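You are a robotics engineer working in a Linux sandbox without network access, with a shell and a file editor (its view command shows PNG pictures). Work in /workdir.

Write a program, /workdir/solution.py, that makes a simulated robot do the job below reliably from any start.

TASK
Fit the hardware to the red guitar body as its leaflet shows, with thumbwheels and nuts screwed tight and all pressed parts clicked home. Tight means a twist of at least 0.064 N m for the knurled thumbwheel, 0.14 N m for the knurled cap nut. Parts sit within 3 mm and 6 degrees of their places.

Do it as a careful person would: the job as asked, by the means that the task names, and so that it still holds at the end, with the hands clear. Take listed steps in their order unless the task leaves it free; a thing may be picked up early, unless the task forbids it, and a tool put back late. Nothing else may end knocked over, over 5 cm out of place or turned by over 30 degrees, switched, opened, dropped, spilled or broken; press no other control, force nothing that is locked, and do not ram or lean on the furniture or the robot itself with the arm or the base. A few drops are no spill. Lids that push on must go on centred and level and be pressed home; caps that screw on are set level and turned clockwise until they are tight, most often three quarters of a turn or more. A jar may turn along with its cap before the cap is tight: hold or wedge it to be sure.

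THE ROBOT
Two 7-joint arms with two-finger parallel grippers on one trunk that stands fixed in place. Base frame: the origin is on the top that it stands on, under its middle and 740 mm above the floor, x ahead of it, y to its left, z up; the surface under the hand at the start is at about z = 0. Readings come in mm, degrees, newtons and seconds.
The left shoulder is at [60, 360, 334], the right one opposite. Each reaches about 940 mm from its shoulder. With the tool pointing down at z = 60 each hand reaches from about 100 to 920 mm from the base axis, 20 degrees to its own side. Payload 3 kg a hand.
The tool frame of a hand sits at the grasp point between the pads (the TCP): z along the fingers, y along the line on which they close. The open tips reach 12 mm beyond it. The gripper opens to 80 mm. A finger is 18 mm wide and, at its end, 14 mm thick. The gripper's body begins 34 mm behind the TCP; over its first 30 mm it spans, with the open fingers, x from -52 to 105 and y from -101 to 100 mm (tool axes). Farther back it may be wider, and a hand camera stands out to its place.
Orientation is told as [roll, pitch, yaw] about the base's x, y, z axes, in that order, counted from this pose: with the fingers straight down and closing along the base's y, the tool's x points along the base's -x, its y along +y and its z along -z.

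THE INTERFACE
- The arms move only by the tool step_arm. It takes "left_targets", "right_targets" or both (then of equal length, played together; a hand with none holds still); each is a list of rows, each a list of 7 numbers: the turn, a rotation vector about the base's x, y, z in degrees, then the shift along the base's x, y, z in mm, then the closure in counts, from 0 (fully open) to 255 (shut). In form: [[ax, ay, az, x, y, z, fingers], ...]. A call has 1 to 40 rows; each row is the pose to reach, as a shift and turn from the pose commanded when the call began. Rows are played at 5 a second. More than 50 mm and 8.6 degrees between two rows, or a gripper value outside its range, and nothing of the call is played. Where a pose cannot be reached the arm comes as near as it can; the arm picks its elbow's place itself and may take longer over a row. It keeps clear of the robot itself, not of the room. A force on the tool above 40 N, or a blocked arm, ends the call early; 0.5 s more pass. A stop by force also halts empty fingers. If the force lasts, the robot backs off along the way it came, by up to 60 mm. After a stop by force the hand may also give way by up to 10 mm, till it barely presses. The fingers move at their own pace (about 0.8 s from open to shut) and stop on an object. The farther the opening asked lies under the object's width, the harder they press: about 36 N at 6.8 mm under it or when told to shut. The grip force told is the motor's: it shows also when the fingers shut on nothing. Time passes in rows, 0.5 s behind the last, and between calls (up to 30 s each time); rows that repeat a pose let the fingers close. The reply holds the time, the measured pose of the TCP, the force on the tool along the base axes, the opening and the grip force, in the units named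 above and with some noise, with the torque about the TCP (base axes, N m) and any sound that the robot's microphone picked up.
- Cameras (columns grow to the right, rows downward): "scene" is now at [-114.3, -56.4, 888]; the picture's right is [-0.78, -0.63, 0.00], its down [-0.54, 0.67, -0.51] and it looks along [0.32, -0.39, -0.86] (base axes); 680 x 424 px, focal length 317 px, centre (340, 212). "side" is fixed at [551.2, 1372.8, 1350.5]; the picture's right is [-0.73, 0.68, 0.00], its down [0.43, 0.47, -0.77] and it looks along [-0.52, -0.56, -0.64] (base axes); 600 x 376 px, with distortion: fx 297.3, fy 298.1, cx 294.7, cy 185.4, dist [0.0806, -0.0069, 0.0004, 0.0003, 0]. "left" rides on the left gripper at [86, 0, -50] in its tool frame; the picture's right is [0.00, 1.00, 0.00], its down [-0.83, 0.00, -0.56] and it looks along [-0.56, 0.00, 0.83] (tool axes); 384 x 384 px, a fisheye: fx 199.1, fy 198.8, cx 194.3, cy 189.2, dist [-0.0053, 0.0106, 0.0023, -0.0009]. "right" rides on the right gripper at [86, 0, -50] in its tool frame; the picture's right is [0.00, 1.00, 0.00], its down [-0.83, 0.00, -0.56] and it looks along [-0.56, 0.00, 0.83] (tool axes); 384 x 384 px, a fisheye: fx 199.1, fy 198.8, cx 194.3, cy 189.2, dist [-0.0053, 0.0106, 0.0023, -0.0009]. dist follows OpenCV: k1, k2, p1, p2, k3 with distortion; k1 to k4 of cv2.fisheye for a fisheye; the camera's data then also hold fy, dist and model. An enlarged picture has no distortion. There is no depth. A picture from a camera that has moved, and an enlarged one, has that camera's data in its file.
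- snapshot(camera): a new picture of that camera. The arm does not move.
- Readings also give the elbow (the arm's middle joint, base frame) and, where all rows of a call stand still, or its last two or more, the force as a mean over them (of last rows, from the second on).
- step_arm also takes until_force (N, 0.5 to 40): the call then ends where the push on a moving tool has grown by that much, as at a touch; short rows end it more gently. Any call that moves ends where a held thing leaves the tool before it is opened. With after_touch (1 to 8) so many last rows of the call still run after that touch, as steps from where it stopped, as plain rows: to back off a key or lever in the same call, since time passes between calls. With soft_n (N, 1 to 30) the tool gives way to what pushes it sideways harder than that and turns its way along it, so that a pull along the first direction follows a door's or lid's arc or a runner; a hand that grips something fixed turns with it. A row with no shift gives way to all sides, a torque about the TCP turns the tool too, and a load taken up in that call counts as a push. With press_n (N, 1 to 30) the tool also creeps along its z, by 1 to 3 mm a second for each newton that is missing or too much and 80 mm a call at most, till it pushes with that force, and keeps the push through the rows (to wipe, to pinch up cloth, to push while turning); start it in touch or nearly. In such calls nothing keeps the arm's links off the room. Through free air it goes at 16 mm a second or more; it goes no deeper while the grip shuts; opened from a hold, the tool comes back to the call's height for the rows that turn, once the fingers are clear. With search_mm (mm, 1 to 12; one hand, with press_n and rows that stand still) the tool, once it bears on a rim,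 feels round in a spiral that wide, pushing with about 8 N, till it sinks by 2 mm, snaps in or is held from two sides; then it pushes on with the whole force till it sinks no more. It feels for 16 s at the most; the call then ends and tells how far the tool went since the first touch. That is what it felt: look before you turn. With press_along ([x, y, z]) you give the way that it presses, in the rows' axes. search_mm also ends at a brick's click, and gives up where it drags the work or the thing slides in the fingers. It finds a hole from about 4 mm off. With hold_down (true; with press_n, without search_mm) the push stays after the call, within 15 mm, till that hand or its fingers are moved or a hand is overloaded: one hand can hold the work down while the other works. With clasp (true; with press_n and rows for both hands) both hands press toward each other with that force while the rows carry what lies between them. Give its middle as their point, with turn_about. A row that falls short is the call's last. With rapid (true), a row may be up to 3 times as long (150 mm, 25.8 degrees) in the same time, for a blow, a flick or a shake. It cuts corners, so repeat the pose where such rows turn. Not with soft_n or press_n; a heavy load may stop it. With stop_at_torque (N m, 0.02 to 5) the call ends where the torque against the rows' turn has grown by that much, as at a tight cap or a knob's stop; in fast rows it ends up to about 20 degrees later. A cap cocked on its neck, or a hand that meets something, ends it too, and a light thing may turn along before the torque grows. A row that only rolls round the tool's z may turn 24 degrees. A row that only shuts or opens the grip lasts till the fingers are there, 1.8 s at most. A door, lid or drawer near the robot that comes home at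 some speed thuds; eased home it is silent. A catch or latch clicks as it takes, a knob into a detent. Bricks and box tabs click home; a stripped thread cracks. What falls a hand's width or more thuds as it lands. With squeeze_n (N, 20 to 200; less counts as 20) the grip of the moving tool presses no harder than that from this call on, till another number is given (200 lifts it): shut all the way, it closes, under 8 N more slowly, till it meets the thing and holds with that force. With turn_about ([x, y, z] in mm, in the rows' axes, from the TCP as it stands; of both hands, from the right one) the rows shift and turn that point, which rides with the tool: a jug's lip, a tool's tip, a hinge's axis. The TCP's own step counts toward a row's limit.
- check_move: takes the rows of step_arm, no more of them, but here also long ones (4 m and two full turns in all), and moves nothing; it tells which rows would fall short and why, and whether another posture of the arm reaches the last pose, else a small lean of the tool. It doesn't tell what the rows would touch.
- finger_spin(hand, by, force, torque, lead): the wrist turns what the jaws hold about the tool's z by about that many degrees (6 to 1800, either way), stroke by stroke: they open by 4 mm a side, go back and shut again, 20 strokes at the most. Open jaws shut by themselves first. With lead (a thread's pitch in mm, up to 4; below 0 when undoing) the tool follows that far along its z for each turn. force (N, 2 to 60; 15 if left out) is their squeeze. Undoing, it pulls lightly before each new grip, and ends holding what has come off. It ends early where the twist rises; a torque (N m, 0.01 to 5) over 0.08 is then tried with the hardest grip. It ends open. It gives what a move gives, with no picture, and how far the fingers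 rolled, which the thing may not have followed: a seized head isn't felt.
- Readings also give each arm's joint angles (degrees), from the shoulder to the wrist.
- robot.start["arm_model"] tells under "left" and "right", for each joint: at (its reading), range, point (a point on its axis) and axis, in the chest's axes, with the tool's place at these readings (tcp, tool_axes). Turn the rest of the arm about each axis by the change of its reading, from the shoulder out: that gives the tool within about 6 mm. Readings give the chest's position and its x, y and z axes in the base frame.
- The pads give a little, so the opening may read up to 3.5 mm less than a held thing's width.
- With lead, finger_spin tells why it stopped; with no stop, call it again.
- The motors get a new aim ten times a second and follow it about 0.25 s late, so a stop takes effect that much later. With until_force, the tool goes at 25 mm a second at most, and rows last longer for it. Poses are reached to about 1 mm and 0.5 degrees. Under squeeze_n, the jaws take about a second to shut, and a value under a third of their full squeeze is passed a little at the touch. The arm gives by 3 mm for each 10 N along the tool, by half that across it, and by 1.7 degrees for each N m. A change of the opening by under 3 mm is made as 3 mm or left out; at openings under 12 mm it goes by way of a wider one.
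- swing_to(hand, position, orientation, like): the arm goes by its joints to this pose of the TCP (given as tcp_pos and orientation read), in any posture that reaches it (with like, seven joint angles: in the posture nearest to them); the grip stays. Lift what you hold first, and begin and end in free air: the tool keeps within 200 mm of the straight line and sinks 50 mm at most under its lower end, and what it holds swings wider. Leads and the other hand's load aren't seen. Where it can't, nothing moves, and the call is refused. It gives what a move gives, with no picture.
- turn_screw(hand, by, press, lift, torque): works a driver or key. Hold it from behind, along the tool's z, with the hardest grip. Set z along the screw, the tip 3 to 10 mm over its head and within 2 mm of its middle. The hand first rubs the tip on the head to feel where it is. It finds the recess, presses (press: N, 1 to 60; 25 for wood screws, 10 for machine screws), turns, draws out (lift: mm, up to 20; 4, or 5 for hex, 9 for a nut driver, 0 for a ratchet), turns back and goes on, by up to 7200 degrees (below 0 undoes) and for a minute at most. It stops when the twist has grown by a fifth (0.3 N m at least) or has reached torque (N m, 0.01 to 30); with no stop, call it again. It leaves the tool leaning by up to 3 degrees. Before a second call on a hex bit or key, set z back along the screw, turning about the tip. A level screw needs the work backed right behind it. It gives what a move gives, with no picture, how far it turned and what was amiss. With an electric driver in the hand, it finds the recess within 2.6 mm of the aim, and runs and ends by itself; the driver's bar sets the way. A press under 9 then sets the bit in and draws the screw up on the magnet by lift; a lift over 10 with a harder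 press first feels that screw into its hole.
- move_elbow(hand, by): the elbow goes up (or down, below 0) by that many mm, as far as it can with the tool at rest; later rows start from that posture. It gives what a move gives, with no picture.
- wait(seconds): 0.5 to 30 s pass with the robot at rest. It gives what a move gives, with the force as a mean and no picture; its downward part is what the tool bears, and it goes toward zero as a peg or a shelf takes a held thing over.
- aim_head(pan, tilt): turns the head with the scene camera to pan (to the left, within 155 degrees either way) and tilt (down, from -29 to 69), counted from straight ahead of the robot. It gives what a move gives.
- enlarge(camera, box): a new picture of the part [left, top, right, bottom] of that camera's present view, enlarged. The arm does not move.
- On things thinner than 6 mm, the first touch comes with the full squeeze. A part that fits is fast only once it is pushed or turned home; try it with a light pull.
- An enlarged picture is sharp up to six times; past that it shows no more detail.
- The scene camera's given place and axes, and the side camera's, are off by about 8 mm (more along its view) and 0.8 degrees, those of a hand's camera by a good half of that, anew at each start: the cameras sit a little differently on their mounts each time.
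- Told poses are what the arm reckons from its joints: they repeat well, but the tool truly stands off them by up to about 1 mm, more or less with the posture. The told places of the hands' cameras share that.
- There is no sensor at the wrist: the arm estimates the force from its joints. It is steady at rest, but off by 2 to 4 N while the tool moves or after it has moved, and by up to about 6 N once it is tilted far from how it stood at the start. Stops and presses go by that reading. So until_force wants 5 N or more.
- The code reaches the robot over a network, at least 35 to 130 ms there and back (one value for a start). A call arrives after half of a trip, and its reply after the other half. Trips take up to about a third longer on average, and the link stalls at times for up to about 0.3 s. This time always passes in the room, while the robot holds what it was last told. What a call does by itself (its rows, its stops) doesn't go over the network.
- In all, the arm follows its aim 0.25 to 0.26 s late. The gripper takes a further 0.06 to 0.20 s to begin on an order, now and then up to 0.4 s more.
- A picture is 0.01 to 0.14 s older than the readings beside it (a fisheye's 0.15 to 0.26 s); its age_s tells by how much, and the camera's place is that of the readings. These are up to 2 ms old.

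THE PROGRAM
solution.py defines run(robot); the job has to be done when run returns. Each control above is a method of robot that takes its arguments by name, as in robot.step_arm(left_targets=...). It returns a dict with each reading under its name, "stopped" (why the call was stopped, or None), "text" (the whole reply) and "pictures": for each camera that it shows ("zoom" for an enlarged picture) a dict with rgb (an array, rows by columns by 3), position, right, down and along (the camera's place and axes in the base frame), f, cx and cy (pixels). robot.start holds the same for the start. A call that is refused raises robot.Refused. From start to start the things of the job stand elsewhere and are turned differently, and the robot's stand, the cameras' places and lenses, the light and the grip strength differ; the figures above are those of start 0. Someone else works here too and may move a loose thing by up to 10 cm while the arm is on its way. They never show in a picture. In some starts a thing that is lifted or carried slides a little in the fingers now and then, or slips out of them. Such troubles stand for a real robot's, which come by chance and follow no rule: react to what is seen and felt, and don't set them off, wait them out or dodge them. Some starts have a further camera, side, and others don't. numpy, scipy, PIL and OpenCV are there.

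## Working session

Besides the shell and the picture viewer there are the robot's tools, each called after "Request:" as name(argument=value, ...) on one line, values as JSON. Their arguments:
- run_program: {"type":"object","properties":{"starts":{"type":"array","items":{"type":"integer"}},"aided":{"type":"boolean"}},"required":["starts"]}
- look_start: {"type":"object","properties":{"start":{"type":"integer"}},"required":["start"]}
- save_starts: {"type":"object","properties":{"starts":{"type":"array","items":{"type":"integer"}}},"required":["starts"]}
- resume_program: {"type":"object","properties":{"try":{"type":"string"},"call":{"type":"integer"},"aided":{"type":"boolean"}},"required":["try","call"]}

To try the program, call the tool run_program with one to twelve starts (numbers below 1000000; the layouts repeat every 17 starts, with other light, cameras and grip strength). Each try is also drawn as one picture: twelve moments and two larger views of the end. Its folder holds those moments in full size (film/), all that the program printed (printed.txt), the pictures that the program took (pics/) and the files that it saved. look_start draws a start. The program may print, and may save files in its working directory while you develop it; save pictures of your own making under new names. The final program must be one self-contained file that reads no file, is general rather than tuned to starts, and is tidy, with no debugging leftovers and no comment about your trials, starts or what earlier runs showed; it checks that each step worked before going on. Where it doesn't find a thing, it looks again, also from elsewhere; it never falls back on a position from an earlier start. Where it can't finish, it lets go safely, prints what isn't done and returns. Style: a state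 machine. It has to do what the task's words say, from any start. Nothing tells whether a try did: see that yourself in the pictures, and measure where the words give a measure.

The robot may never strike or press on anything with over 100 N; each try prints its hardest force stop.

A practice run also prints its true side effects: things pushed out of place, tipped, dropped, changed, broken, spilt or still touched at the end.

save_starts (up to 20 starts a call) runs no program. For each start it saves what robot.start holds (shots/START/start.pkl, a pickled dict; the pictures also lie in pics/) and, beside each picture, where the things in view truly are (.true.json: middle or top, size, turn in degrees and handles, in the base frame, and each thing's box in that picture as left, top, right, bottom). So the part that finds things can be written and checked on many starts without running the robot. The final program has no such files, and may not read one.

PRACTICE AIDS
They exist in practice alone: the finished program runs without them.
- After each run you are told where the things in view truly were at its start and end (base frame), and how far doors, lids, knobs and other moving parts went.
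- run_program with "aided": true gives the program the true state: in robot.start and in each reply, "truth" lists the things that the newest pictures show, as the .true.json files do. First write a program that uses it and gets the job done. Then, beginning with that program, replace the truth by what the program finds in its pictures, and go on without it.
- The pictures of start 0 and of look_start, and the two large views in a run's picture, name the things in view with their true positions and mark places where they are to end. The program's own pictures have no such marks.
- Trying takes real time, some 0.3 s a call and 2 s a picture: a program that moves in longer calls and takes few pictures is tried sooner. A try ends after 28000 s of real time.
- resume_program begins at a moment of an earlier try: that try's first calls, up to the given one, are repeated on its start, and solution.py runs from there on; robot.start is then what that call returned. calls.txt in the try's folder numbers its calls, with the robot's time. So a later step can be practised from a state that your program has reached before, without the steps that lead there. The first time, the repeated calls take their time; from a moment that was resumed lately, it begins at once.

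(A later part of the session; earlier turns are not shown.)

```bash
cd /workdir; sed -n 361,720p src/70_job.py
```

```text
        return State.SNAP if seat.press and seat.kind is not RING and lowest < 0 else State.RELEASE

    def snap(self):
        """Pushes the held part home."""
        for force in (12, 20, 27):
            if not self.arm.snapped:
                self.arm.press(force)
        return State.RELEASE

    def release(self):
        seat = self.seat
        self.let_go(max(12.5, self.grasp.grip.width + (8 if seat.torque else 4)))
        self.part.pose, self.inserted, self.reworks = self.room.guitar @ self.place, True, 0
        self.fast = self.arm.snapped if seat.press else not seat.torque
        return State.CHECK if self.fast else State.SCREW if seat.torque else State.PRESS

    def screw(self):
        """Spins the wheel or nut down its thread till it is tight. One that has bound too high is first undone a turn."""
        arm, seat, grip = self.arm, self.seat, self.seat.kind.grips[0]
        axis = pose(*(self.guitar @ seat.pose)[:3, 3] + (grip.tips + 13.5) * UP)
        self.reworks += 1
        if arm.tool[2, 3] > axis[2, 3] + 20:
            arm.set_gap(grip.width + 8)
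            self.come_above(axis, 30, 10)
        for way in [-1] * 4 * self.fast + [1] * 36:
            wind_up = np.clip(arm.joints[6] - Arm.WOUND_UP - Arm.STROKE * (way < 0), -170, 170)
            arm.ease(axis @ pose(yaw=heading(arm.tool @ FINGERS_DOWN) + wind_up) @ FINGERS_DOWN, pace=8, within=0.7)
            stopped = arm.call("finger_spin", hand=arm.side, by=way * Arm.STROKE, force=30, lead=0.8 * way,
                               torque=seat.torque * (1 if way > 0 else 2))
            if arm.read("finger_gap") < grip.width + 6:
                arm.set_gap(grip.width + 8)
            self.fast = way > 0 and "twist" in (stopped or "")
            if self.fast:
                break
        return State.CHECK

    def press(self):
        """Feels for the part from above with the fingertips, and presses it home."""
        arm, seat = self.arm, self.seat
        x, y, yaw, gap = seat.press or (0, 0, 0, 0)
        self.reworks += 1
        arm.rise()
        arm.set_gap(gap)
        spot = self.guitar @ self.place @ pose(x, y, seat.kind.height, yaw=yaw)
        tool = self.come_above(spot, 180 if gap else 30, 9, (25, -25) if self.reworks == 2 and seat.press else (0, 12, -12))
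        touched = arm.move(raised(tool, -4), pace=1.5, until_force=9)
        for force in (14, 22, 30) if seat.press and touched else ():
            if not arm.snapped:
                arm.press(force, press_along=[0, 0, -1])
        arm.relax()
        low_enough = bool(touched) and arm.tool[2, 3] < tool[2, 3] + 2
        self.fast = arm.snapped or (low_enough and (not seat.press or self.reworks > 1))
        return State.CHECK

    def check(self):
        """Looks whether the part sits in its place. Where eye and touch disagree, it is worked on again."""
        arm, seat, part, kind = self.arm, self.seat, self.part, self.seat.kind
        arm.rise(35)
        arm.set_gap(70)
        self.see_guitar()
        seated = self.guitar @ self.place
        view = arm.look(carry(seated, kind.height / 2 * UP), kind.radius + 14)
        shape = Assembly([(kind.shape, self.place)], [])
        T = best_pose([view], shape, self.guitar @ offsets(z=np.arange(-4, 8.1, 0.5)))
        T = fit_shape([view], shape, T, seated, (0.3, 0.3, 3, 1, 1, bool(kind.symmetry)))
        high, sure = (inverse(seated) @ T @ self.place)[2, 3], agreement(view, shape, T)
        astray = best_pose([view], kind.shape, raised(seated, seat.catch / 2) @ surroundings(bool(kind.symmetry)))
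        arm.rise()
        if apart(astray, seated) > 4 and agreement(view, kind.shape, astray) > sure + 0.15:
            print(f"The {kind.name} lies beside its place.")
            part.pose, self.fast, self.reworks = astray, False, 3
        looks_home = sure > 0.4 and high < (0.7 * seat.catch if seat.torque else 3.5)
        if self.fast and (looks_home or self.reworks > 1):
            print(f"Step {seat.step}: the {kind.name} is fitted ({high:+.1f} mm, {sure:.2f}).")
            seat.done = part.fitted = True
            self.inserted, self.strikes = False, 0
            return State.REVIEW if self.seat else State.FINISH
        print(f"The {kind.name} is not home yet ({high:+.1f} mm, {sure:.2f}).")
        self.strikes += 1
        if self.reworks < 3:
            return State.SCREW if seat.torque else State.PRESS
        self.inserted = False
        self.chores.append(part)
        return State.CHOOSE

    def review(self):
        """Renews the overviews of the guitar that show the part that has just been fitted."""
        place, self.part = self.part.pose, None
        for number, overview in enumerate(self.overviews):
            if overview.over_guitar and apart(pose(*overview.point), place) < 150 and self.arm.journey(overview.posture):
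                self.overviews[number] = Overview(self.arm, overview.point, overview.half)
        return State.CHOOSE

    # -- getting out of trouble

    def recover(self):
        """Gets the hand clear after a setback, and goes on from what it then holds."""
        arm, part = self.arm, self.part
        if not self.right.calibrated:
            return State.START
        if self.held is not None and self.is_holding():
            self.misfit = True
            arm.rise()
            return State.CARRY if self.strikes % 3 and not self.chores else State.SET_DOWN
        if self.held is not None and apart(arm.tool, part.pose) > part.kind.radius + 30:
            part.pose, part.score = pose(*arm.tool[:2, 3]), 0
        self.let_go(max(self.grasp.gap if self.grasp else 0, arm.read("finger_gap")))
        arm.rise()
        if self.inserted:
            self.come_above(self.guitar @ self.place @ pose(z=part.kind.height), 30, 35)
            return State.CHECK
        if not self.surveys or self.strikes % 6 == 0:
            return State.SURVEY
        return State.SEEK if part else State.CHOOSE

    def finish(self):
        """Sets down what the hand still holds, takes the hand away and tells how things stand."""
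        arm = self.arm
        undone = [seat.kind.name for seat in self.seats if not seat.done]
        print("Not done: " + ", ".join(undone) if undone else "All the hardware is fitted.")
        if self.held is not None:
            arm.move(raised(arm.tool, 10 - arm.tool[2, 3]), pace=3, until_force=8)
            self.let_go(self.grasp.gap)
        arm.rise()
        arm.park()
        return State.DONE

    # -- what the states share

    def put_first(self, part):
        """Makes moving the part the next chore."""
        self.chores = [chore for chore in self.chores if chore is not part] + [part]

    def take_up(self, arm):
        """Goes on with this arm, with the other one out of its way."""
        if arm is not self.arm:
            self.arm.park()
            self.arm = arm
        if not arm.calibrated:
            self.calibrate(arm, [])

    def calibrate(self, arm, views):
        """Finds the error of a hand's camera on the guitar; the first arm also fixes the guitar's pose."""
        guitar, known = self.room.guitar, arm.other.calibrated
        for x, y, z, yaw, pitch in ((0, 0, 220, 0, 10), (0, 30, 140, -80, 0), (0, -60, 140, 80, 0), (0, 0, 200, 150, 10),
                                    (0, 0, 200, -150, 10), (0, 60, 110, 0, 0), (-20, -60, 110, 0, 0)):
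            if arm.go(guitar @ pose(x, y, z, yaw=yaw, pitch=pitch) @ FINGERS_DOWN):
                views.append(arm.look(carry(guitar, np.array([-10.0, y, 0])), 0.8 * z))
        for yaw, distance in ((0, 200), (90, 300), (180, 220), (-90, 260), (45, 180), (-45, 340), (135, 240)):
            if len(views) < 7 and arm.face(carry(guitar, np.array([-30.0, 70, 0])), distance, [yaw]):
                views.append(arm.look(carry(guitar, np.array([-20.0, 40, 0])), 150))
        filled = [seat.pose[:3, 3] for seat in self.seats if seat.done]
        cavities = [cavity for cavity in GUITAR_CAVITIES if all(cavity.distance(point) > 0 for point in filled)]
        if len(views) < 2 or not cavities:
            raise Setback(f"the {arm.side} camera does not see enough of the guitar")
        guitar, error, share = fit_guitar(views, cavities, guitar, arm.error, known)
        if share < 0.5:
            raise Setback(f"the {arm.side} camera does not make out the guitar's cavities")
        self.room.guitar, arm.error, arm.calibrated = guitar, error, True

    def viewpoints(self):
        """Points of the bench round the guitar, row by row in a zigzag."""
        columns = (290, 150, -10, -175, -330)
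        points = np.array([(x, y, -GUITAR_TOP) for row, y in enumerate((-370, -220, -60, 100, 265, 440))
                           for x in columns[::1 if row % 2 else -1] if abs(x) > 100 or abs(y) > 150])
        points = carry(self.room.guitar, points)
        from_feet = np.linalg.norm(points[:, None, :2] - self.room.arm_feet, axis=2).min(1)
        return points[(self.room.distance(points + 100 * UP) > -15) & (from_feet > 100)]

    def find_again(self, part, views, half, floors):
        """Renews a part's pose from views of the square round it; False if they do not show it."""
        kind = part.kind.upright
        sightings = find_parts(views, self.room, part.pose[:2, 3], half, {part.kind: self.wanted[kind]}, floors)
        for sighting in sift(sightings, {kind: 1}, [other for other in self.room.parts if other is not part]):
            part.pose = sighting.pose
            return True
        return False

    def find_lost(self, kind, views, centre, half, floors, leniency):
        """The best sighting of a part of a kind, in any of its forms, that is none of the known parts; or None."""
        known = [other for other in self.room.parts if other is not self.part] + self.room.decoys
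        sightings = find_parts(views, self.room, centre, half, dict.fromkeys(kind.forms, 1), floors, max(leniency, 0))
        best = max(sightings, key=lambda sighting: merit(sighting, known), default=None)
        return best if best and merit(best, known) > -leniency else None

    def lies_in_seat(self):
        """Whether the part has come to lie in the seat that is next; if so, that becomes its place."""
        seat, part = self.seat, self.part
        if part.kind.upright is seat.kind and lean(part.kind.lie) < 8 and self.strikes % 5 < 4:
            for place in seat.pose @ offsets(yaw=seat.kind.turns(360)):
                off = inverse(self.room.guitar @ place) @ part.pose
                if np.hypot(*off[:2, 3]) < 2 and off[2, 3] < seat.catch + 2 and (abs(heading(off)) < 3 or not seat.kind.symmetry):
                    self.place, part.kind, part.pose = place, seat.kind, self.room.guitar @ place
                    return True
        return False

    def turn_up(self):
        """Counts the tipped part in the hand as being in the form in which it is to be set down: as upright as it can be."""
        part, former = self.part, self.part.kind
        _, pitch = righting(former, self.grasp.grip, self.held)
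        if pitch is not None:
            tool = pose(pitch=pitch) @ FINGERS_DOWN
            part.kind, level = form_of(former.upright, tool @ self.held @ former.lie)
            change = inverse(tool @ self.held) @ level
            part.pose, self.held, self.grasp.tool = part.pose @ change, self.held @ change, inverse(change) @ self.grasp.tool

    def look_closer(self, views):
        """Refines the part's pose with one more view, unless the part is hidden; returns the views that count."""
        part, kind = self.part, self.part.kind
        view = self.arm.look(carry(part.pose, kind.body.top * UP), kind.radius + 16)
        view = view if part.pose[2, 3] > OFF_THE_BENCH else view.without(self.room.guitar_outline)
        if view.shows(carry(part.pose, kind.probes)).mean() < 0.6:
            return views
        T = part.pose if views else best_pose([view], kind.shape, part.pose @ surroundings(bool(kind.symmetry)))
        T = fit_shape(views + [view], kind.shape, T, T, (2, 2, 0.7 * len(views), 0, 0, 3 * bool(kind.symmetry)))
        if agreement(view, kind.shape, T) > max(0.4, least_score(kind) - 0.12) - 0.1 * len(views):
            part.pose = raised(T, part.pose[2, 3] - T[2, 3])
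            return views + [view]
        if not part.sighted or (views and agreement(view, kind.shape, T) < 0.12):
            raise Setback("it is not where it was")
        return views

    def will_be_awkward(self, part):
        """Whether a part stands on another one, or will have no square grasp when its turn comes."""
        earlier = list(itertools.takewhile(lambda seat: seat.kind is not part.kind, self.seats))
        then = copy.copy(self.room)
        then.parts = ([Part(seat.kind, then.guitar @ seat.pose) for seat in earlier]
                      + [other for other in then.loose if all(other.kind is not seat.kind for seat in earlier)])
        return (part.pose[2, 3] > part.kind.rest + 1 or part.kind is not part.kind.upright
                or Approach(self.arms, then, part, self.random).to_fit().cost > self.COMFORTABLE)

    def reach_down(self, tool):
        """Lowers the hand to a pose; returns by how much it falls short."""
        arm = self.arm
        arm.ease(backed(self.room, tool, 30), within=0.35)
        arm.move(tool, pace=10, until_force=10)
        arm.settle()
        return np.linalg.norm(arm.tool[:3, 3] - tool[:3, 3])

    def stroke(self, part, nudge, above):
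        """Makes a nudge, beginning a little above its pose."""
        arm, way = self.arm, pose(*part.pose[:3, :3] @ nudge.push)
        arm.way = way_out(self.room, part.pose @ nudge.tool)
        if self.reach_down(raised(part.pose @ nudge.tool, above)) > 2:
            raise Setback("the hand did not get down to it")
        start = arm.tool
        if nudge.drag:
            arm.move(raised(start, -5), pace=1.5, until_force=7)
            arm.play(arm.rows(arm.tool, 3) * 2 + arm.rows(way @ arm.tool, 3), press_n=5, press_along=[0, 0, -1])
        elif nudge.arc is not None:
            arm.play([[0, 0, 0, *shift, arm.closure] for shift in (nudge.arc @ part.pose[:3, :3].T).tolist()], until_force=12)
        else:
            arm.move(way @ start, pace=5, until_force=12)
            arm.move(pose(*-2 * unit(way[:3, 3])) @ arm.tool)
        part.pose = pose(*(arm.tool - start)[:2, 3]) @ part.pose
        arm.way = way_out(self.room, arm.tool)
        arm.rise()

    def come_above(self, spot, step, height, pitches=(0,)):
        """Takes the fingertips to a height above a spot; returns the tool's pose with them at the spot.

        The hand is turned by the best multiple of `step`, and leans by the best of the `pitches`.
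        """
        self.arm.rise()
        tools = np.array([spot @ pose(yaw=yaw, pitch=pitch) @ pose(x=-9 * np.sign(pitch), z=12) @ FINGERS_DOWN
                          for pitch in pitches for yaw in range(0, 360, step)])
        posture, best = self.best_at_seat(tools, self.arm.read("finger_gap"))
        if posture is None:
            raise Setback("the arm does not reach its seat")
        self.arm.travel(posture)
        self.arm.ease(raised(tools[best], height))
        return tools[best]

    def best_at_seat(self, tools, gap):
        """Which of a stack of tool poses has the most room and suits the arm: the posture above it, and its index."""
        costs = crowding(Relief(self.room, tools[0, :3, 3], self.part).clearance(raised(tools, 1), gap))
        options = [(cost + 3 * lean(tool @ FINGERS_DOWN), pose(2.5 * self.room.trespass(tool)) @ tool, k)
                   for k, (cost, tool) in enumerate(zip(costs, tools))]
        return cheapest(self.arm, options, rolling=self.seat.torque > 0)[1:]

    def is_holding(self):
        width = self.grasp.grip.width
        return max(0.15, width - 5.5) < self.arm.read("finger_gap") < width + 2.5

    def see_held(self, held, least=-np.inf):
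        """The part's pose in the hand as the camera sees it, and how sure that is. Below `least` it looks farther."""
        kind = self.part.kind
        view = self.arm.look(carry(self.arm.tool @ held, kind.height / 2 * UP), kind.radius + 6)
        pads = pose(*carry(view.tool, 6 * UP), yaw=heading(view.tool @ pose(yaw=90)) - 90)
        shifts = dict(x=np.arange(-3, 3.1), z=np.arange(-7, 1.1))
        for slides in (offsets(x=[0]), offsets(**shifts), offsets(**shifts, pitch=range(-75, 76, 3))):
            T = best_pose([view], kind.shape, pads @ slides @ inverse(pads) @ view.tool @ held)
            T = fit_shape([view], kind.shape, T, pads, (0.5, 0.3, 1.5, 0.5, 4, bool(kind.symmetry)), (2, 1.2, 0.7, 0.4))
            if agreement(view, kind.shape, T) > least:
                break
        return inverse(view.tool) @ T, agreement(view, kind.shape, T)

    def follow_slide(self):
        """Takes account of how the part has slid in the fingers; False if the camera cannot tell."""
        if not self.is_holding():
            raise Setback("it has slipped out of the fingers")
        former, former_sure = self.first_sight
        sight, sure = self.see_held(former, max(0.25, 0.7 * former_sure))
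        if sure < max(0.25, 0.5 * former_sure):
            return False
        slide = sight @ inverse(former)
        if np.linalg.norm(sight[:3, 3] - former[:3, 3]) > 0.8 or lean(slide) > 1.5:
            self.held, self.first_sight = slide @ self.held, (sight, sure)
        if lean(slide) > 8:
            raise Setback(f"it has turned by {lean(slide):.0f} degrees in the fingers")
        return True

    def see_guitar(self):
        """Finds the guitar anew round the seat, as this posture's camera sees it."""
        guitar = self.room.guitar
        view = self.arm.look((guitar @ self.place)[:3, 3], 75)
        fitted = [(part.kind.shape, inverse(guitar) @ part.pose) for part in self.room.parts
                  if part.fitted or (part is self.part and self.inserted)]
        in_hand = [] if self.held is None else [(self.part.kind.shape, inverse(guitar) @ view.tool @ self.held)]
        scene = Assembly([(Shape(GUITAR_FIXTURES.blocks[:-4], GUITAR_CAVITIES), np.eye(4)), *fitted], in_hand)
        self.guitar = fit_shape([view], scene, guitar, guitar @ self.place, (1, 1, 0.7, 0.1, 0.1, 0.2))

    def seated_tool(self):
        """The tool's pose with the part seated. Too close to the arm's foot, it leans away by a degree for each mm."""
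        seated = self.guitar @ self.place
        tool, pivot = seated @ inverse(self.held), pose(*(seated @ pose(*(self.seat.press or (0, 0))[:2]))[:3, 3])
        return pivot @ pose(pitch=self.room.trespass(tool)) @ inverse(pivot) @ tool

    def height(self):
        """How high the held part is above its seat."""
        return self.arm.tool[2, 3] - self.seated_tool()[2, 3]

    def let_go(self, gap):
        self.arm.relax()
        self.arm.set_gap(gap)
        self.held, self.arm.load = None, np.zeros((0, 3))


def gripped(part, grip, tool):
    """A part's pose in the tool frame once the fingers have centred it and turned it along their pads."""
    held = inverse(tool) @ part.pose
    _, across, _, middle = (held @ grip.frame)[:3].T
    if not part.kind.symmetry:
        return pose(y=-middle[1]) @ held
    skew = np.cross(across, (0, np.sign(across[1]), 0))
    turn = np.degrees(np.arcsin(np.linalg.norm(skew))) * unit(skew)
    return twist((0, 0, 0, *turn)) @ pose(y=-middle @ across / across[1]) @ held


def run(robot):
    Job(robot).run()
```

```bash
cd /workdir; cat src/60_grasp.py
```

```text
# ---------------------------------------------------------------------------------- choosing grasps

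@dataclass
class Grasp:
    """A way to take a part, or with `push` a way to nudge it: the tool's pose in the part's frame, and its opening.

    A nudge meets the part's side or, as a `drag`, its crown; with an `arc` to follow, it rolls the part over.
    The arm and its posture are filled in once it is chosen.
    """
    grip: Grip
    tool: np.ndarray
    gap: float
    cost: float
    push: np.ndarray = None
    drag: bool = False
    arc: np.ndarray = None
    arm: Arm = None
    posture: np.ndarray = None


def way_out(room, tools):
    """The tool's shift for each mm that it rises: straight up, but near an arm's foot also outward, along the pads."""
    offsets = tools[..., None, :2, 3] - room.arm_feet
    distances = np.linalg.norm(offsets, axis=-1, keepdims=True)
    outward = (offsets / distances * (distances < 270)).sum(-2)
    along = unit(tools[..., :2, 0])
    slope = np.maximum(0.35, dot(outward, tools[..., :2, 2]) / tools[..., 2, 2])
    sideways = (slope * dot(outward, along))[..., None] * along
    return np.concatenate([sideways, np.ones_like(sideways[..., :1])], -1)


def backed(room, tools, height):
    """Tool poses, drawn back on their way out by a height."""
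    tools = tools.copy()
    tools[..., :3, 3] += np.asarray(height)[..., None] * way_out(room, tools)
    return tools


def way_in(arm, tools):
    """The poses from the end of a journey down to the tool's pose."""
    return [backed(arm.room, tools, np.maximum(arm.hover(tools) - tools[..., 2, 3], 42)), backed(arm.room, tools, 35), tools]


def crowding(clearance):
    return np.where(clearance > 0.5, 8, 60) * np.maximum(0, 6 - clearance) ** 2


def bite(grip, tool):
    """How far into the pads a grip's faces reach, for a tool pose in the grip's frame."""
    x, _, z = ((grip.face - tool[:3, 3]) @ tool[:3, :3]).T
    return np.minimum(9 - np.abs(x), 12 - z).max()


def make_grasp(grip, turn, x, tips, skew=0.0, pitch=0.0, aside=0.0):
    """The grasp at a grip with the hand turned, shifted along the faces, skewed and pitched.

    A hand that stands `aside` opens wider, and draws the part to its middle as it shuts.
    """
    height = tips + 4 * np.cos(np.radians(pitch)) + 9 * abs(np.sin(np.radians(pitch)))
    tool = pose(yaw=turn) @ pose(x, 0, height, yaw=skew, pitch=pitch) @ pose(z=8) @ FINGERS_DOWN
    gap = np.clip((grip.width + 18 * abs(np.sin(np.radians(skew)))) / np.cos(np.radians(skew)) + 7, 14, 80)
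    aside = np.clip(aside, gap / 2 - 40, 40 - gap / 2)
    shallow = max(0, (4 if grip.pivot or grip.width < 3 else 5.5) - bite(grip, tool))
    cost = 2 * abs(x) + 0.08 * pitch ** 2 + 0.25 * skew ** 2 + 3 * abs(aside) + 25 * shallow ** 2.5
    return Grasp(grip, grip.frame @ tool @ pose(y=aside), gap + 2 * abs(aside), cost)


def fouling(shape, grasp):
    """How deep the fingers would cut into the parts of a shape that are wider than the grip."""
    x, y, z = np.abs(carry(inverse(grasp.tool), shape.corners) + 50 * UP).T
    return max(0, np.min([10 - x, y - grasp.grip.width / 2 - 2, grasp.gap / 2 + 15 - y, 63 - z], 0).max())


def end_grasps(kind):
    """The grasps at one end of a long part that let the other end stick out beyond the fingers."""
    grip = kind.grips[0]
    return [replace(make_grasp(grip, turn, grip.length / 2 - 5, 1, pitch=pitch), cost=5 * (52 - pitch))
            for pitch in (52, 48, 44, 38) for turn in (0, 180)]


RAKES = (TAILPIECE, BRIDGE)
LONG_PARTS = (*RAKES, PANEL, RING)
FINGERTIP = box_skin(np.array((-9, 0, 12)), np.array((9, 14.5, 12)), 1.5)


def fingertips(opening):
    """Points on the fingertip that the opening's sign tells, or on both if the opening is small, and the fingers' gap."""
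    if abs(opening) < 45:
        return FINGERTIP * (1, 2, 1) - (0, 14.5, 0), 0
    gap = min(abs(opening), 80)
    return (FINGERTIP + (0, gap / 2, 0)) * (1, np.sign(opening), 1), gap


def make_nudge(kind, tips, gap, drag, bearing, length, yaw, pitch, roll, x, y):
    """A stroke that moves a part with the points `tips` of the hand.

    A drag meets the part's crown at x, y; a push comes x across the part's middle, at the height y.
    """
    tool, stroke = pose(yaw=yaw, pitch=pitch, roll=roll) @ FINGERS_DOWN, pose(yaw=bearing)
    tips = carry(tool, tips)
    shift = -np.r_[tips[tips[:, 2] < tips[:, 2].min() + 8, :2].mean(0), tips[:, 2].min()]
    if drag:
        shift += (kind.crown.x + x * (kind.crown.length / 2 + 8), kind.crown.y + y * (kind.crown.width / 2 + 8), 0)
        outside = np.maximum(kind.crown.distance(tips + shift) + 2, 0)
        nearest = np.argmin(100 * outside + tips[:, 2] + 0.01 * tips @ stroke[:3, 0])
        contact = tips[nearest] + shift
        shift[2] += kind.crown.top - contact[2]
        tipping = kind.body.distance(contact + 0.5 * kind.crown.top * stroke[:3, 0])
        cost = 60 + 150 * (not kind.symmetry) + 150 * outside[nearest] + 40 * max(0, tipping + 1) + 10 * contact[2]
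    else:
        rim, normals = (points @ stroke[:2, :2] for points in kind.rim)
        back = np.flatnonzero(normals[:, 0] < -0.05)
        back = back[np.argsort(rim[back, 1])]
        shift += 12 * x * stroke[:3, 1] + (1.2 + abs(y) * (kind.body.top - 3.7)) * UP
        along, across, height = ((tips + shift) @ stroke[:3, :3]).T
        across = across + np.array([[-2.5], [0], [2.5]])
        ahead = (along - np.interp(across, rim[back, 1], rim[back, 0]) - 100 * np.maximum(height - kind.body.top + 2.2, 0)
                 - 10 * np.maximum(np.abs(across) - 0.95 * rim[back[-1], 1], 0))
        met = across[range(3), ahead.argmax(1)]
        glance = np.maximum(np.abs(np.interp(met, rim[back, 1], normals[back, 1])), np.abs(met) / kind.radius).mean()
        length = min(length, 6 + 7 / (glance + 0.02)) + 3
        shift -= (max(ahead[1].max(), along.min()) + 3) * stroke[:3, 0]
        cost = 400 * glance ** 2 + 4 * height[ahead[1].argmax()] + 150 * max(0, height.min() - kind.body.top + 3)
    tool[:3, 3] = shift
    return Grasp(None, tool, gap, cost + 0.06 * (pitch ** 2 + roll ** 2), push=length * stroke[:3, 0], drag=drag)


def make_topple(form, side, turn):
    """The stroke with two fingertips that rolls a long part over, from its side or back toward its foot."""
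    body = form.upright.body
    section = carry(form.lie, box_skin((0, -body.width / 2, body.foot), np.array((0, body.width / 2, body.top)), 0.5))
    corners, tips = carry(form.lie, form.shape.shape.corners), section[:, 2].max() - 3.5
    section = section[section[:, 2] >= tips]
    contact = section[np.argmin(side * section[:, 1] + 0.01 * section[:, 2])] * (0, 1, 1)
    start, arc = contact - (0, 3 * side, 0), [contact]
    for _ in range(int(min(lean(form.lie) - 20, 75) / 5)):
        pivot = pose(*corners[np.argmin(corners[:, 2] - 0.05 * side * corners[:, 1])])
        roll = pivot @ pose(roll=-5 * side) @ inverse(pivot)
        corners, arc = carry(roll, corners), arc + [carry(roll, arc[-1])]
    tool = pose(0, start[1] - 9 * side, tips + 12, yaw=90 + turn) @ FINGERS_DOWN
    return Grasp(None, tool, 58, 0, push=(arc[-1] - start) * (1, 1, 0), arc=np.array(arc) - start)


PITCHES = np.arange(-70, 71, 2)
DOWNWARD = np.array([-(pose(pitch=pitch) @ FINGERS_DOWN)[2, :3] for pitch in PITCHES])   # in the tool frame


@cache
def hand_depths():
    """How far the hand reaches below the TCP at each of those pitches."""
    return (np.vstack(hand_skin()) @ DOWNWARD.T).max(0)


def righting(form, grip, held):
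    """The least lean with which a held, tipped part can be set down, and the hand's pitch for that; None if it is no gain."""
    part = held @ form.lie
    leans = np.degrees(np.arccos(np.clip(-DOWNWARD @ part[:3, 2], -1, 1)))
    depths = (carry(part, form.shape.shape.corners) @ DOWNWARD.T).max(0)
    leans[(depths < hand_depths() + 1.5) | (leans > 45) & (not grip.pivot)] = np.inf
    best = np.argmin(leans + 0.4 * np.maximum(np.abs(PITCHES) - 52, 0))
    return (leans[best], PITCHES[best]) if leans[best] < lean(form.lie) else (lean(form.lie), None)


def cheapest(arm, options, rolling=False, onward=lambda item: []):
    """Of (cost, tool pose, item) options, the one that the arm does best: its whole cost, posture and item."""
    best, tried = (np.inf, None, None), []
    for cost, tool, item in sorted(options, key=lambda option: option[0]):
        if cost + 40 > best[0] or len(tried) > 60:
            break
        if any(np.abs(tool - other)[:3, :3].max() < 0.06 and apart(tool, other) < 5 for other in tried):
            continue
        posture, effort = arm.plan(*way_in(arm, tool), *onward(item), rolling=rolling)
        tried.append(tool)
        if cost + effort < best[0]:
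            best = cost + effort, posture, item
    return best


class Approach:
    """Finds the best way to get at a part among its surroundings."""

    def __init__(self, arms, room, part, random):
        self.arms, self.room, self.part, self.random = arms, room, part, random
        self.relief = Relief(room, part.pose[:3, 3], part)

    def best_of(self, arm, grasps, surcharge=0):
        def onward(grasp):
            return [] if grasp.push is None else way_in(arm, self.part.pose @ pose(*grasp.push) @ grasp.tool)[::-1]

        options = [(grasp.cost, self.part.pose @ grasp.tool, grasp) for grasp in grasps if grasp.cost < 1200]
        cost, posture, grasp = cheapest(arm, options, onward=onward)
        return replace(grasp or Grasp(None, None, 0, 0), cost=cost + surcharge, arm=arm, posture=posture)

    def to_fit(self):
        """The best grasp for fitting the part; its cost is infinite if there is none."""
        return self.best_of(self.arms[0], self.square(self.arms[0]))

    def to_move(self):
        """The best grasp for getting the part to a better place."""
        best = self.to_fit()
        for surcharge, arm in zip((0, 100), self.arms):
            if best.cost > surcharge + 150:
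                best = min(best, self.best_of(arm, self.slanted(arm), surcharge), key=lambda grasp: grasp.cost)
        return best

    def to_topple(self):
        """The best stroke for rolling a long part toward its foot, if it cannot be turned over in the hand."""
        form, best = self.part.kind, Grasp(None, None, 0, np.inf)
        if form.upright in LONG_PARTS and lean(form.lie) > 45 and abs(form.lie[2, 0]) < 0.2:
            strokes = [make_topple(form, side, turn) for side in (1, -1) for turn in (0, 180) if side * form.lie[2, 1] > -0.1]
            tools, gaps = self.part.pose @ np.array([stroke.tool for stroke in strokes]), np.full(len(strokes), 58)
            for surcharge, arm in zip((0, 100), self.arms):
                for stroke, cost in zip(strokes, self.hardship(arm, tools, gaps, None)):
                    landing = carry(self.part.pose @ pose(*1.2 * stroke.push, 0), at_height(form.rim[0], 2))
                    stroke.cost = cost + crowding(self.relief.distance(landing).min()) + 300 * (self.part.pose[2, 3] > 3)
                best = min(best, self.best_of(arm, strokes, surcharge), key=lambda grasp: grasp.cost)
        return best

    def to_nudge(self, best):
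        """The best stroke of the fingertips, unless the grasp `best` is better."""
        for surcharge, arm in zip((300, 400), self.arms):
            if best.cost > surcharge + 150:
                nudges = [nudge for drag in {False, bool(self.part.kind.crown)} for nudge in self.nudges(arm, fingertips, drag)]
                best = min(best, self.best_of(arm, nudges, surcharge), key=lambda grasp: grasp.cost)
        return best

    def to_wield(self):
        """The best grasp for using the part as a rake."""
        return self.best_of(self.arms[0], self.weigh(self.arms[0], end_grasps(self.part.kind), self.part))

    def to_rake(self, rake, held):
        """The best stroke with the far end of a held part. Each try that has left the part where it is makes it dearer."""
        skin = carry(held, rake.skin(1.5, 7))
        end, arm = skin[skin[:, 2] > skin[:, 2].max() - 22], self.arms[0].carrying(carry(held, rake.skin(8)))
        in_vain = sum(apart(place, self.part.pose) < 4 for place, _ in self.room.tried)
        return self.best_of(arm, self.nudges(arm, lambda _: (end, rake.body.width), False), 70 * in_vain)

    def is_within_grasp(self):
        """Whether the right hand, once it is empty, will get round the part with ease."""
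        arm = self.arms[0].carrying()
        return self.best_of(arm, self.slanted(arm)).cost < 280

    def elbow_room(self, tool, gap):
        """The shortest shift that frees the held part and the fingers from what they touch, or lie under."""
        rim = carry(self.part.pose, at_height(self.part.kind.body.outline()[0], self.part.kind.body.top))
        shifts = ground_grid((0, 0), 8, 2, 0).reshape(-1, 3)
        free = np.minimum(self.relief.distance(rim + shifts[:, None]).min(1),
                          self.relief.clearance(np.array([pose(*shift) for shift in shifts]) @ tool, gap))
        return shifts[np.argmax(np.minimum(free, 2) - 0.2 * np.linalg.norm(shifts, axis=1))]

    def hardship(self, arm, tools, gaps, part):
        """What tool poses cost for passing things narrowly, for being out of reach and for having been tried in vain."""
        hover, near, _ = way_in(arm, tools)
        clearance = self.relief.clearance(tools, gaps, part, arm.load)
        slanted = (np.linalg.norm(near[:, :2, 3] - tools[:, :2, 3], axis=1) > 1) & (clearance > 0)
        if slanted.any():
            passing = self.relief.clearance((tools + 0.7 * (near - tools))[slanted], gaps[slanted], load=arm.load)
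            clearance[slanted] = np.minimum(clearance[slanted], passing)
        cost = crowding(clearance) + crowding(np.minimum(arm.kinematics.reach(tools), arm.kinematics.reach(hover)) + 3)
        for place, tried in self.room.tried:
            if apart(place, self.part.pose) < 4:
                cost += 200 * np.exp(-np.square(tools - tried)[:, :3, :3].sum((1, 2)) / 0.1)
        return cost

    def weigh(self, arm, grasps, part):
        """Adds to each grasp's cost what its surroundings make it cost, also by hiding the part from the camera."""
        if not grasps:
            return []
        tools = part.pose @ np.array([grasp.tool for grasp in grasps])
        gaps, widths = np.array([(grasp.gap, grasp.grip.width) for grasp in grasps]).T
        top = carry(part.pose, part.kind.body.top * UP)
        eyes = (backed(self.room, tools, 40) @ arm.mount)[:, None, :3, 3]
        blind = self.relief.distance(top + np.arange(10, 90, 8)[:, None] * unit(eyes - top)).min(1) < 0
        shutting = np.minimum(self.relief.finger_clearance(tools, widths), self.relief.finger_clearance(tools, 0 * widths))
        costs = self.hardship(arm, tools, gaps, part) + crowding(shutting + 4)
        for grasp, cost in zip(grasps, costs + 70 * blind):
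            grasp.cost += cost
        return grasps

    def square(self, arm):
        """The grasps that serve to fit the part."""
        kind, lowest = self.part.kind, 0.9 - self.part.pose[2, 3]
        grasps = [replace(make_grasp(grip, turn, x, max(grip.tips, lowest)), cost=2 * abs(x))
                  for grip in kind.grips if grip.tips is not None
                  for turn in range(0, 360, 180 if kind.symmetry else 10) for x in {0, grip.near, -grip.near}]
        return self.weigh(arm, grasps, self.part)

    def breed(self, first, spread, make, brood=250):
        """Draws values about the first ones, then again and again about the best; keeps one for each way of the hand."""
        means, best = first, {}
        for narrowing in (1, *np.geomspace(0.5, 0.02, 11)):
            values = means + narrowing * spread * self.random.normal(size=means.shape)
            for row, grasp in zip(values, make(values)):
                way = tuple(np.round(grasp.tool[:2, :3] * (0, 3, 6)).ravel())
                if way not in best or grasp.cost < best[way][0].cost:
                    best[way] = grasp, row
            ranked = sorted(best.values(), key=lambda entry: entry[0].cost)
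            means = np.resize([row for _, row in ranked[:int(8 + 60 * narrowing)]], (brood, len(spread)))
        return [grasp for grasp, _ in ranked]

    def slanted(self, arm):
        """Grasps for a tight place, or for a part that has to be turned back up."""
        kind = self.part.kind
        grips = [grip for grip in kind.grips if abs(grip.frame[2, 1]) < 0.45]
        if not grips:
            return []

        def make(index, turn, x, rise, skew, pitch, aside):
            grip = grips[int(index)]
            tips = grip.foot + 1 + np.clip(rise, 0, 1) * (grip.top - grip.foot - 3)
            swivels = (grip.length > (0 if kind.upright.dome else grip.width)
                       and (kind is kind.upright or not kind.upright.symmetry))
            grasp = make_grasp(grip, turn, x * (grip.length + 14), tips, swivels * np.clip(skew, -40, 40),
                               np.clip(pitch, -56, 56), aside - np.clip(aside, -10, 10))
            if kind.upright in (SWITCH, JACK, PANEL):
                grasp.cost += 60 * fouling(kind.upright.shape, replace(grasp, tool=inverse(kind.lie) @ grasp.tool)) ** 2
            if kind is not kind.upright and any(other.pivot for other in grips):
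                left = righting(kind, grip, inverse(grasp.tool))[0]
                falls_back = 0.6 * kind.upright.tipping_angle < left and lean(kind.lie) < 110
                grasp.cost += min(0, 6 * (max(left, 8) - max(lean(kind.lie) - 75, 8)) + 120 * falls_back - 300)
            return grasp

        first = np.array([(k % len(grips), 180 * self.random.integers(2), 0, 0.3, 0, 0, 0) for k in range(1000)])
        spread = np.array([0, 120 * (not kind.symmetry), 0.3, 0.4, 18, 25, 20])
        return self.breed(first, spread, lambda values: self.weigh(arm, [make(*row) for row in values], self.part))

    @cached_property
    def way_to_go(self):
        """A plan that tells how far the part has to slide from each cell till it lies in the open."""
        centre, room = self.part.pose[:3, 3], self.room
        grid = ground_grid(centre, 300, 3, centre[2] + 1)
        free = Relief(room, centre, self.part, cell=1).distance(grid, floor=False) - self.part.kind.body.width / 2
        in_the_open = (free > 35) & (room.distance(grid + 60 * UP) > 90) & (room.from_feet(grid) > 130)
        step = np.float32(np.where(free > -3, 3 + np.clip(6 - free, 0, 6), 300))
        far = np.float32(~in_the_open) * 1e4
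        for _ in range(140):
            straight, diagonal = (cv2.erode(far, cv2.getStructuringElement(shape, (3, 3)))
                                  for shape in (cv2.MORPH_CROSS, cv2.MORPH_RECT))
            far = np.minimum(far, np.minimum(straight + step, diagonal + 1.41 * step))
        return far

    def nudges(self, arm, tips, drag):
        """Strokes along a free way that bring the part nearer to the open. `tips` gives what makes them, for an opening."""
        part, kind = self.part, self.part.kind
        rim = carry(part.pose, at_height(kind.body.outline(4)[0], 2))
        touching = min(self.relief.distance(rim).min(), 2)

        def make(values):
            values = np.clip(values, (-90, -np.inf, 6, -np.inf, -45, -30, -1.2, -1), (90, np.inf, 90, np.inf, 45, 30, 1.2, 1))
            nudges = [make_nudge(kind, *tips(row[0]), drag, *row[1:]) for row in values]
            tools, gaps = part.pose @ np.array([nudge.tool for nudge in nudges]), np.array([nudge.gap for nudge in nudges])
            strokes = np.array([nudge.push for nudge in nudges]) @ part.pose[:3, :3].T
            slides = strokes - 3 * unit(strokes) * (not drag)
            gains = self.way_to_go[100, 100] - pick(self.way_to_go, 100 + slides[:, 1::-1] / 3)[:, 0]
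            free = self.relief.distance(rim + slides[:, None] * np.linspace(0.1, 1, 7)[:, None, None, None]).min((0, 2))
            costs = (np.array([nudge.cost for nudge in nudges]) + 3000 / np.maximum(gains, 2) + 10 * np.maximum(0, 2 - gains)
                     + 100 * np.maximum(0, touching - 0.7 - free))
            worst = self.hardship(arm, tools, gaps, part)
            for share in (1, 0.5, 0.25, 0.75):
                hopeful = costs + worst < 2500
                if hopeful.any():
                    moved = tools[hopeful]
                    moved[:, :3, 3] += share * strokes[hopeful]
                    worst[hopeful] = np.maximum(worst[hopeful], self.hardship(arm, moved, gaps[hopeful], None))
            for nudge, cost in zip(nudges, costs + worst):
                nudge.cost = cost
            return nudges

        return self.breed(np.tile((0, 0, 25, 0, 0, 0, 0, 0), (3000, 1)), np.array([60, 120, 25, 120, 18, 9, 0.5, 0.5]), make, 500)


def choose_spot(arm, taker, room, part, held, gap, uses, random):
    """A roomy place on the mat for a held part: the arm's posture above it and the part's pose there, or None for both.

    Each of the `uses` is a choice of grasps; the arm `taker` will be able to make one of each there.
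    """
    centre = carry(room.guitar, np.array([0.0, 60, -GUITAR_TOP]))
    relief, body = Relief(room, centre, part, cell=2), part.kind.body

    def room_around(points):
        return np.minimum(relief.distance(points, floor=False), room.distance(points + 150 * UP) - 40)

    def ease_of(spots, grasp):
        tools = spots @ grasp.tool
        return np.minimum(relief.clearance(tools, gap), taker.kinematics.reach(tools))

    def serves(spot):
        return all(any(ease_of(spot[None], grasp) > 2 and taker.plan(*way_in(taker, spot @ grasp.tool))[1] < 250
                       for grasp in use) for use in uses)

    middles = ground_grid(centre, (330, 420), 20, 1).reshape(-1, 3)
    middles = middles[room_around(middles) > body.width / 2 + 12]
    spots = np.array([pose(x, y, yaw=yaw) for x, y, _ in middles for yaw in range(0, 360, 30)])
    middles, around = spots[:, :3, 3], room_around(carry(spots, at_height(body.outline(15)[0], 1))).min(1)
    costs = 3 * np.maximum(0, [75 - around, np.abs(np.linalg.norm(middles[:, :2] - taker.foot, axis=1) - 520) - 190,
                               110 - middles[:, 0], 200 - room.from_feet(middles)]).sum(0)
    way = np.linspace(middles, part.pose[:3, 3], 8)[:-1] * (1, 1, 0) + (GUITAR_TOP - 2) * UP
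    costs += 0.08 * np.linalg.norm(middles - part.pose[:3, 3], axis=1) + 70 * (relief.distance(way) < 0).any(0)
    costs += 30 * random.random(len(costs))
    order = np.argsort(costs)
    order = order[(around[order] > 12) & (arm.kinematics.reach(spots[order] @ inverse(held)) > 5)][:1500]
    for batch in np.array_split(order, 15) if len(order) > 15 else ():
        free = np.min([relief.clearance(spots[batch] @ inverse(held), gap)]
                      + [np.max([ease_of(spots[batch], grasp) for grasp in use], 0) for use in uses], 0)
        ranked = sorted(zip((costs[batch] + crowding(free - 4))[free > 2], batch[free > 2]))[:25]
        options = ((cost, spots[k] @ inverse(held), spots[k]) for cost, k in ranked if serves(spots[k]))
        _, posture, spot = cheapest(arm, list(itertools.islice(options, 8)))
        if spot is not None:
            return posture, spot
    return None, None
```

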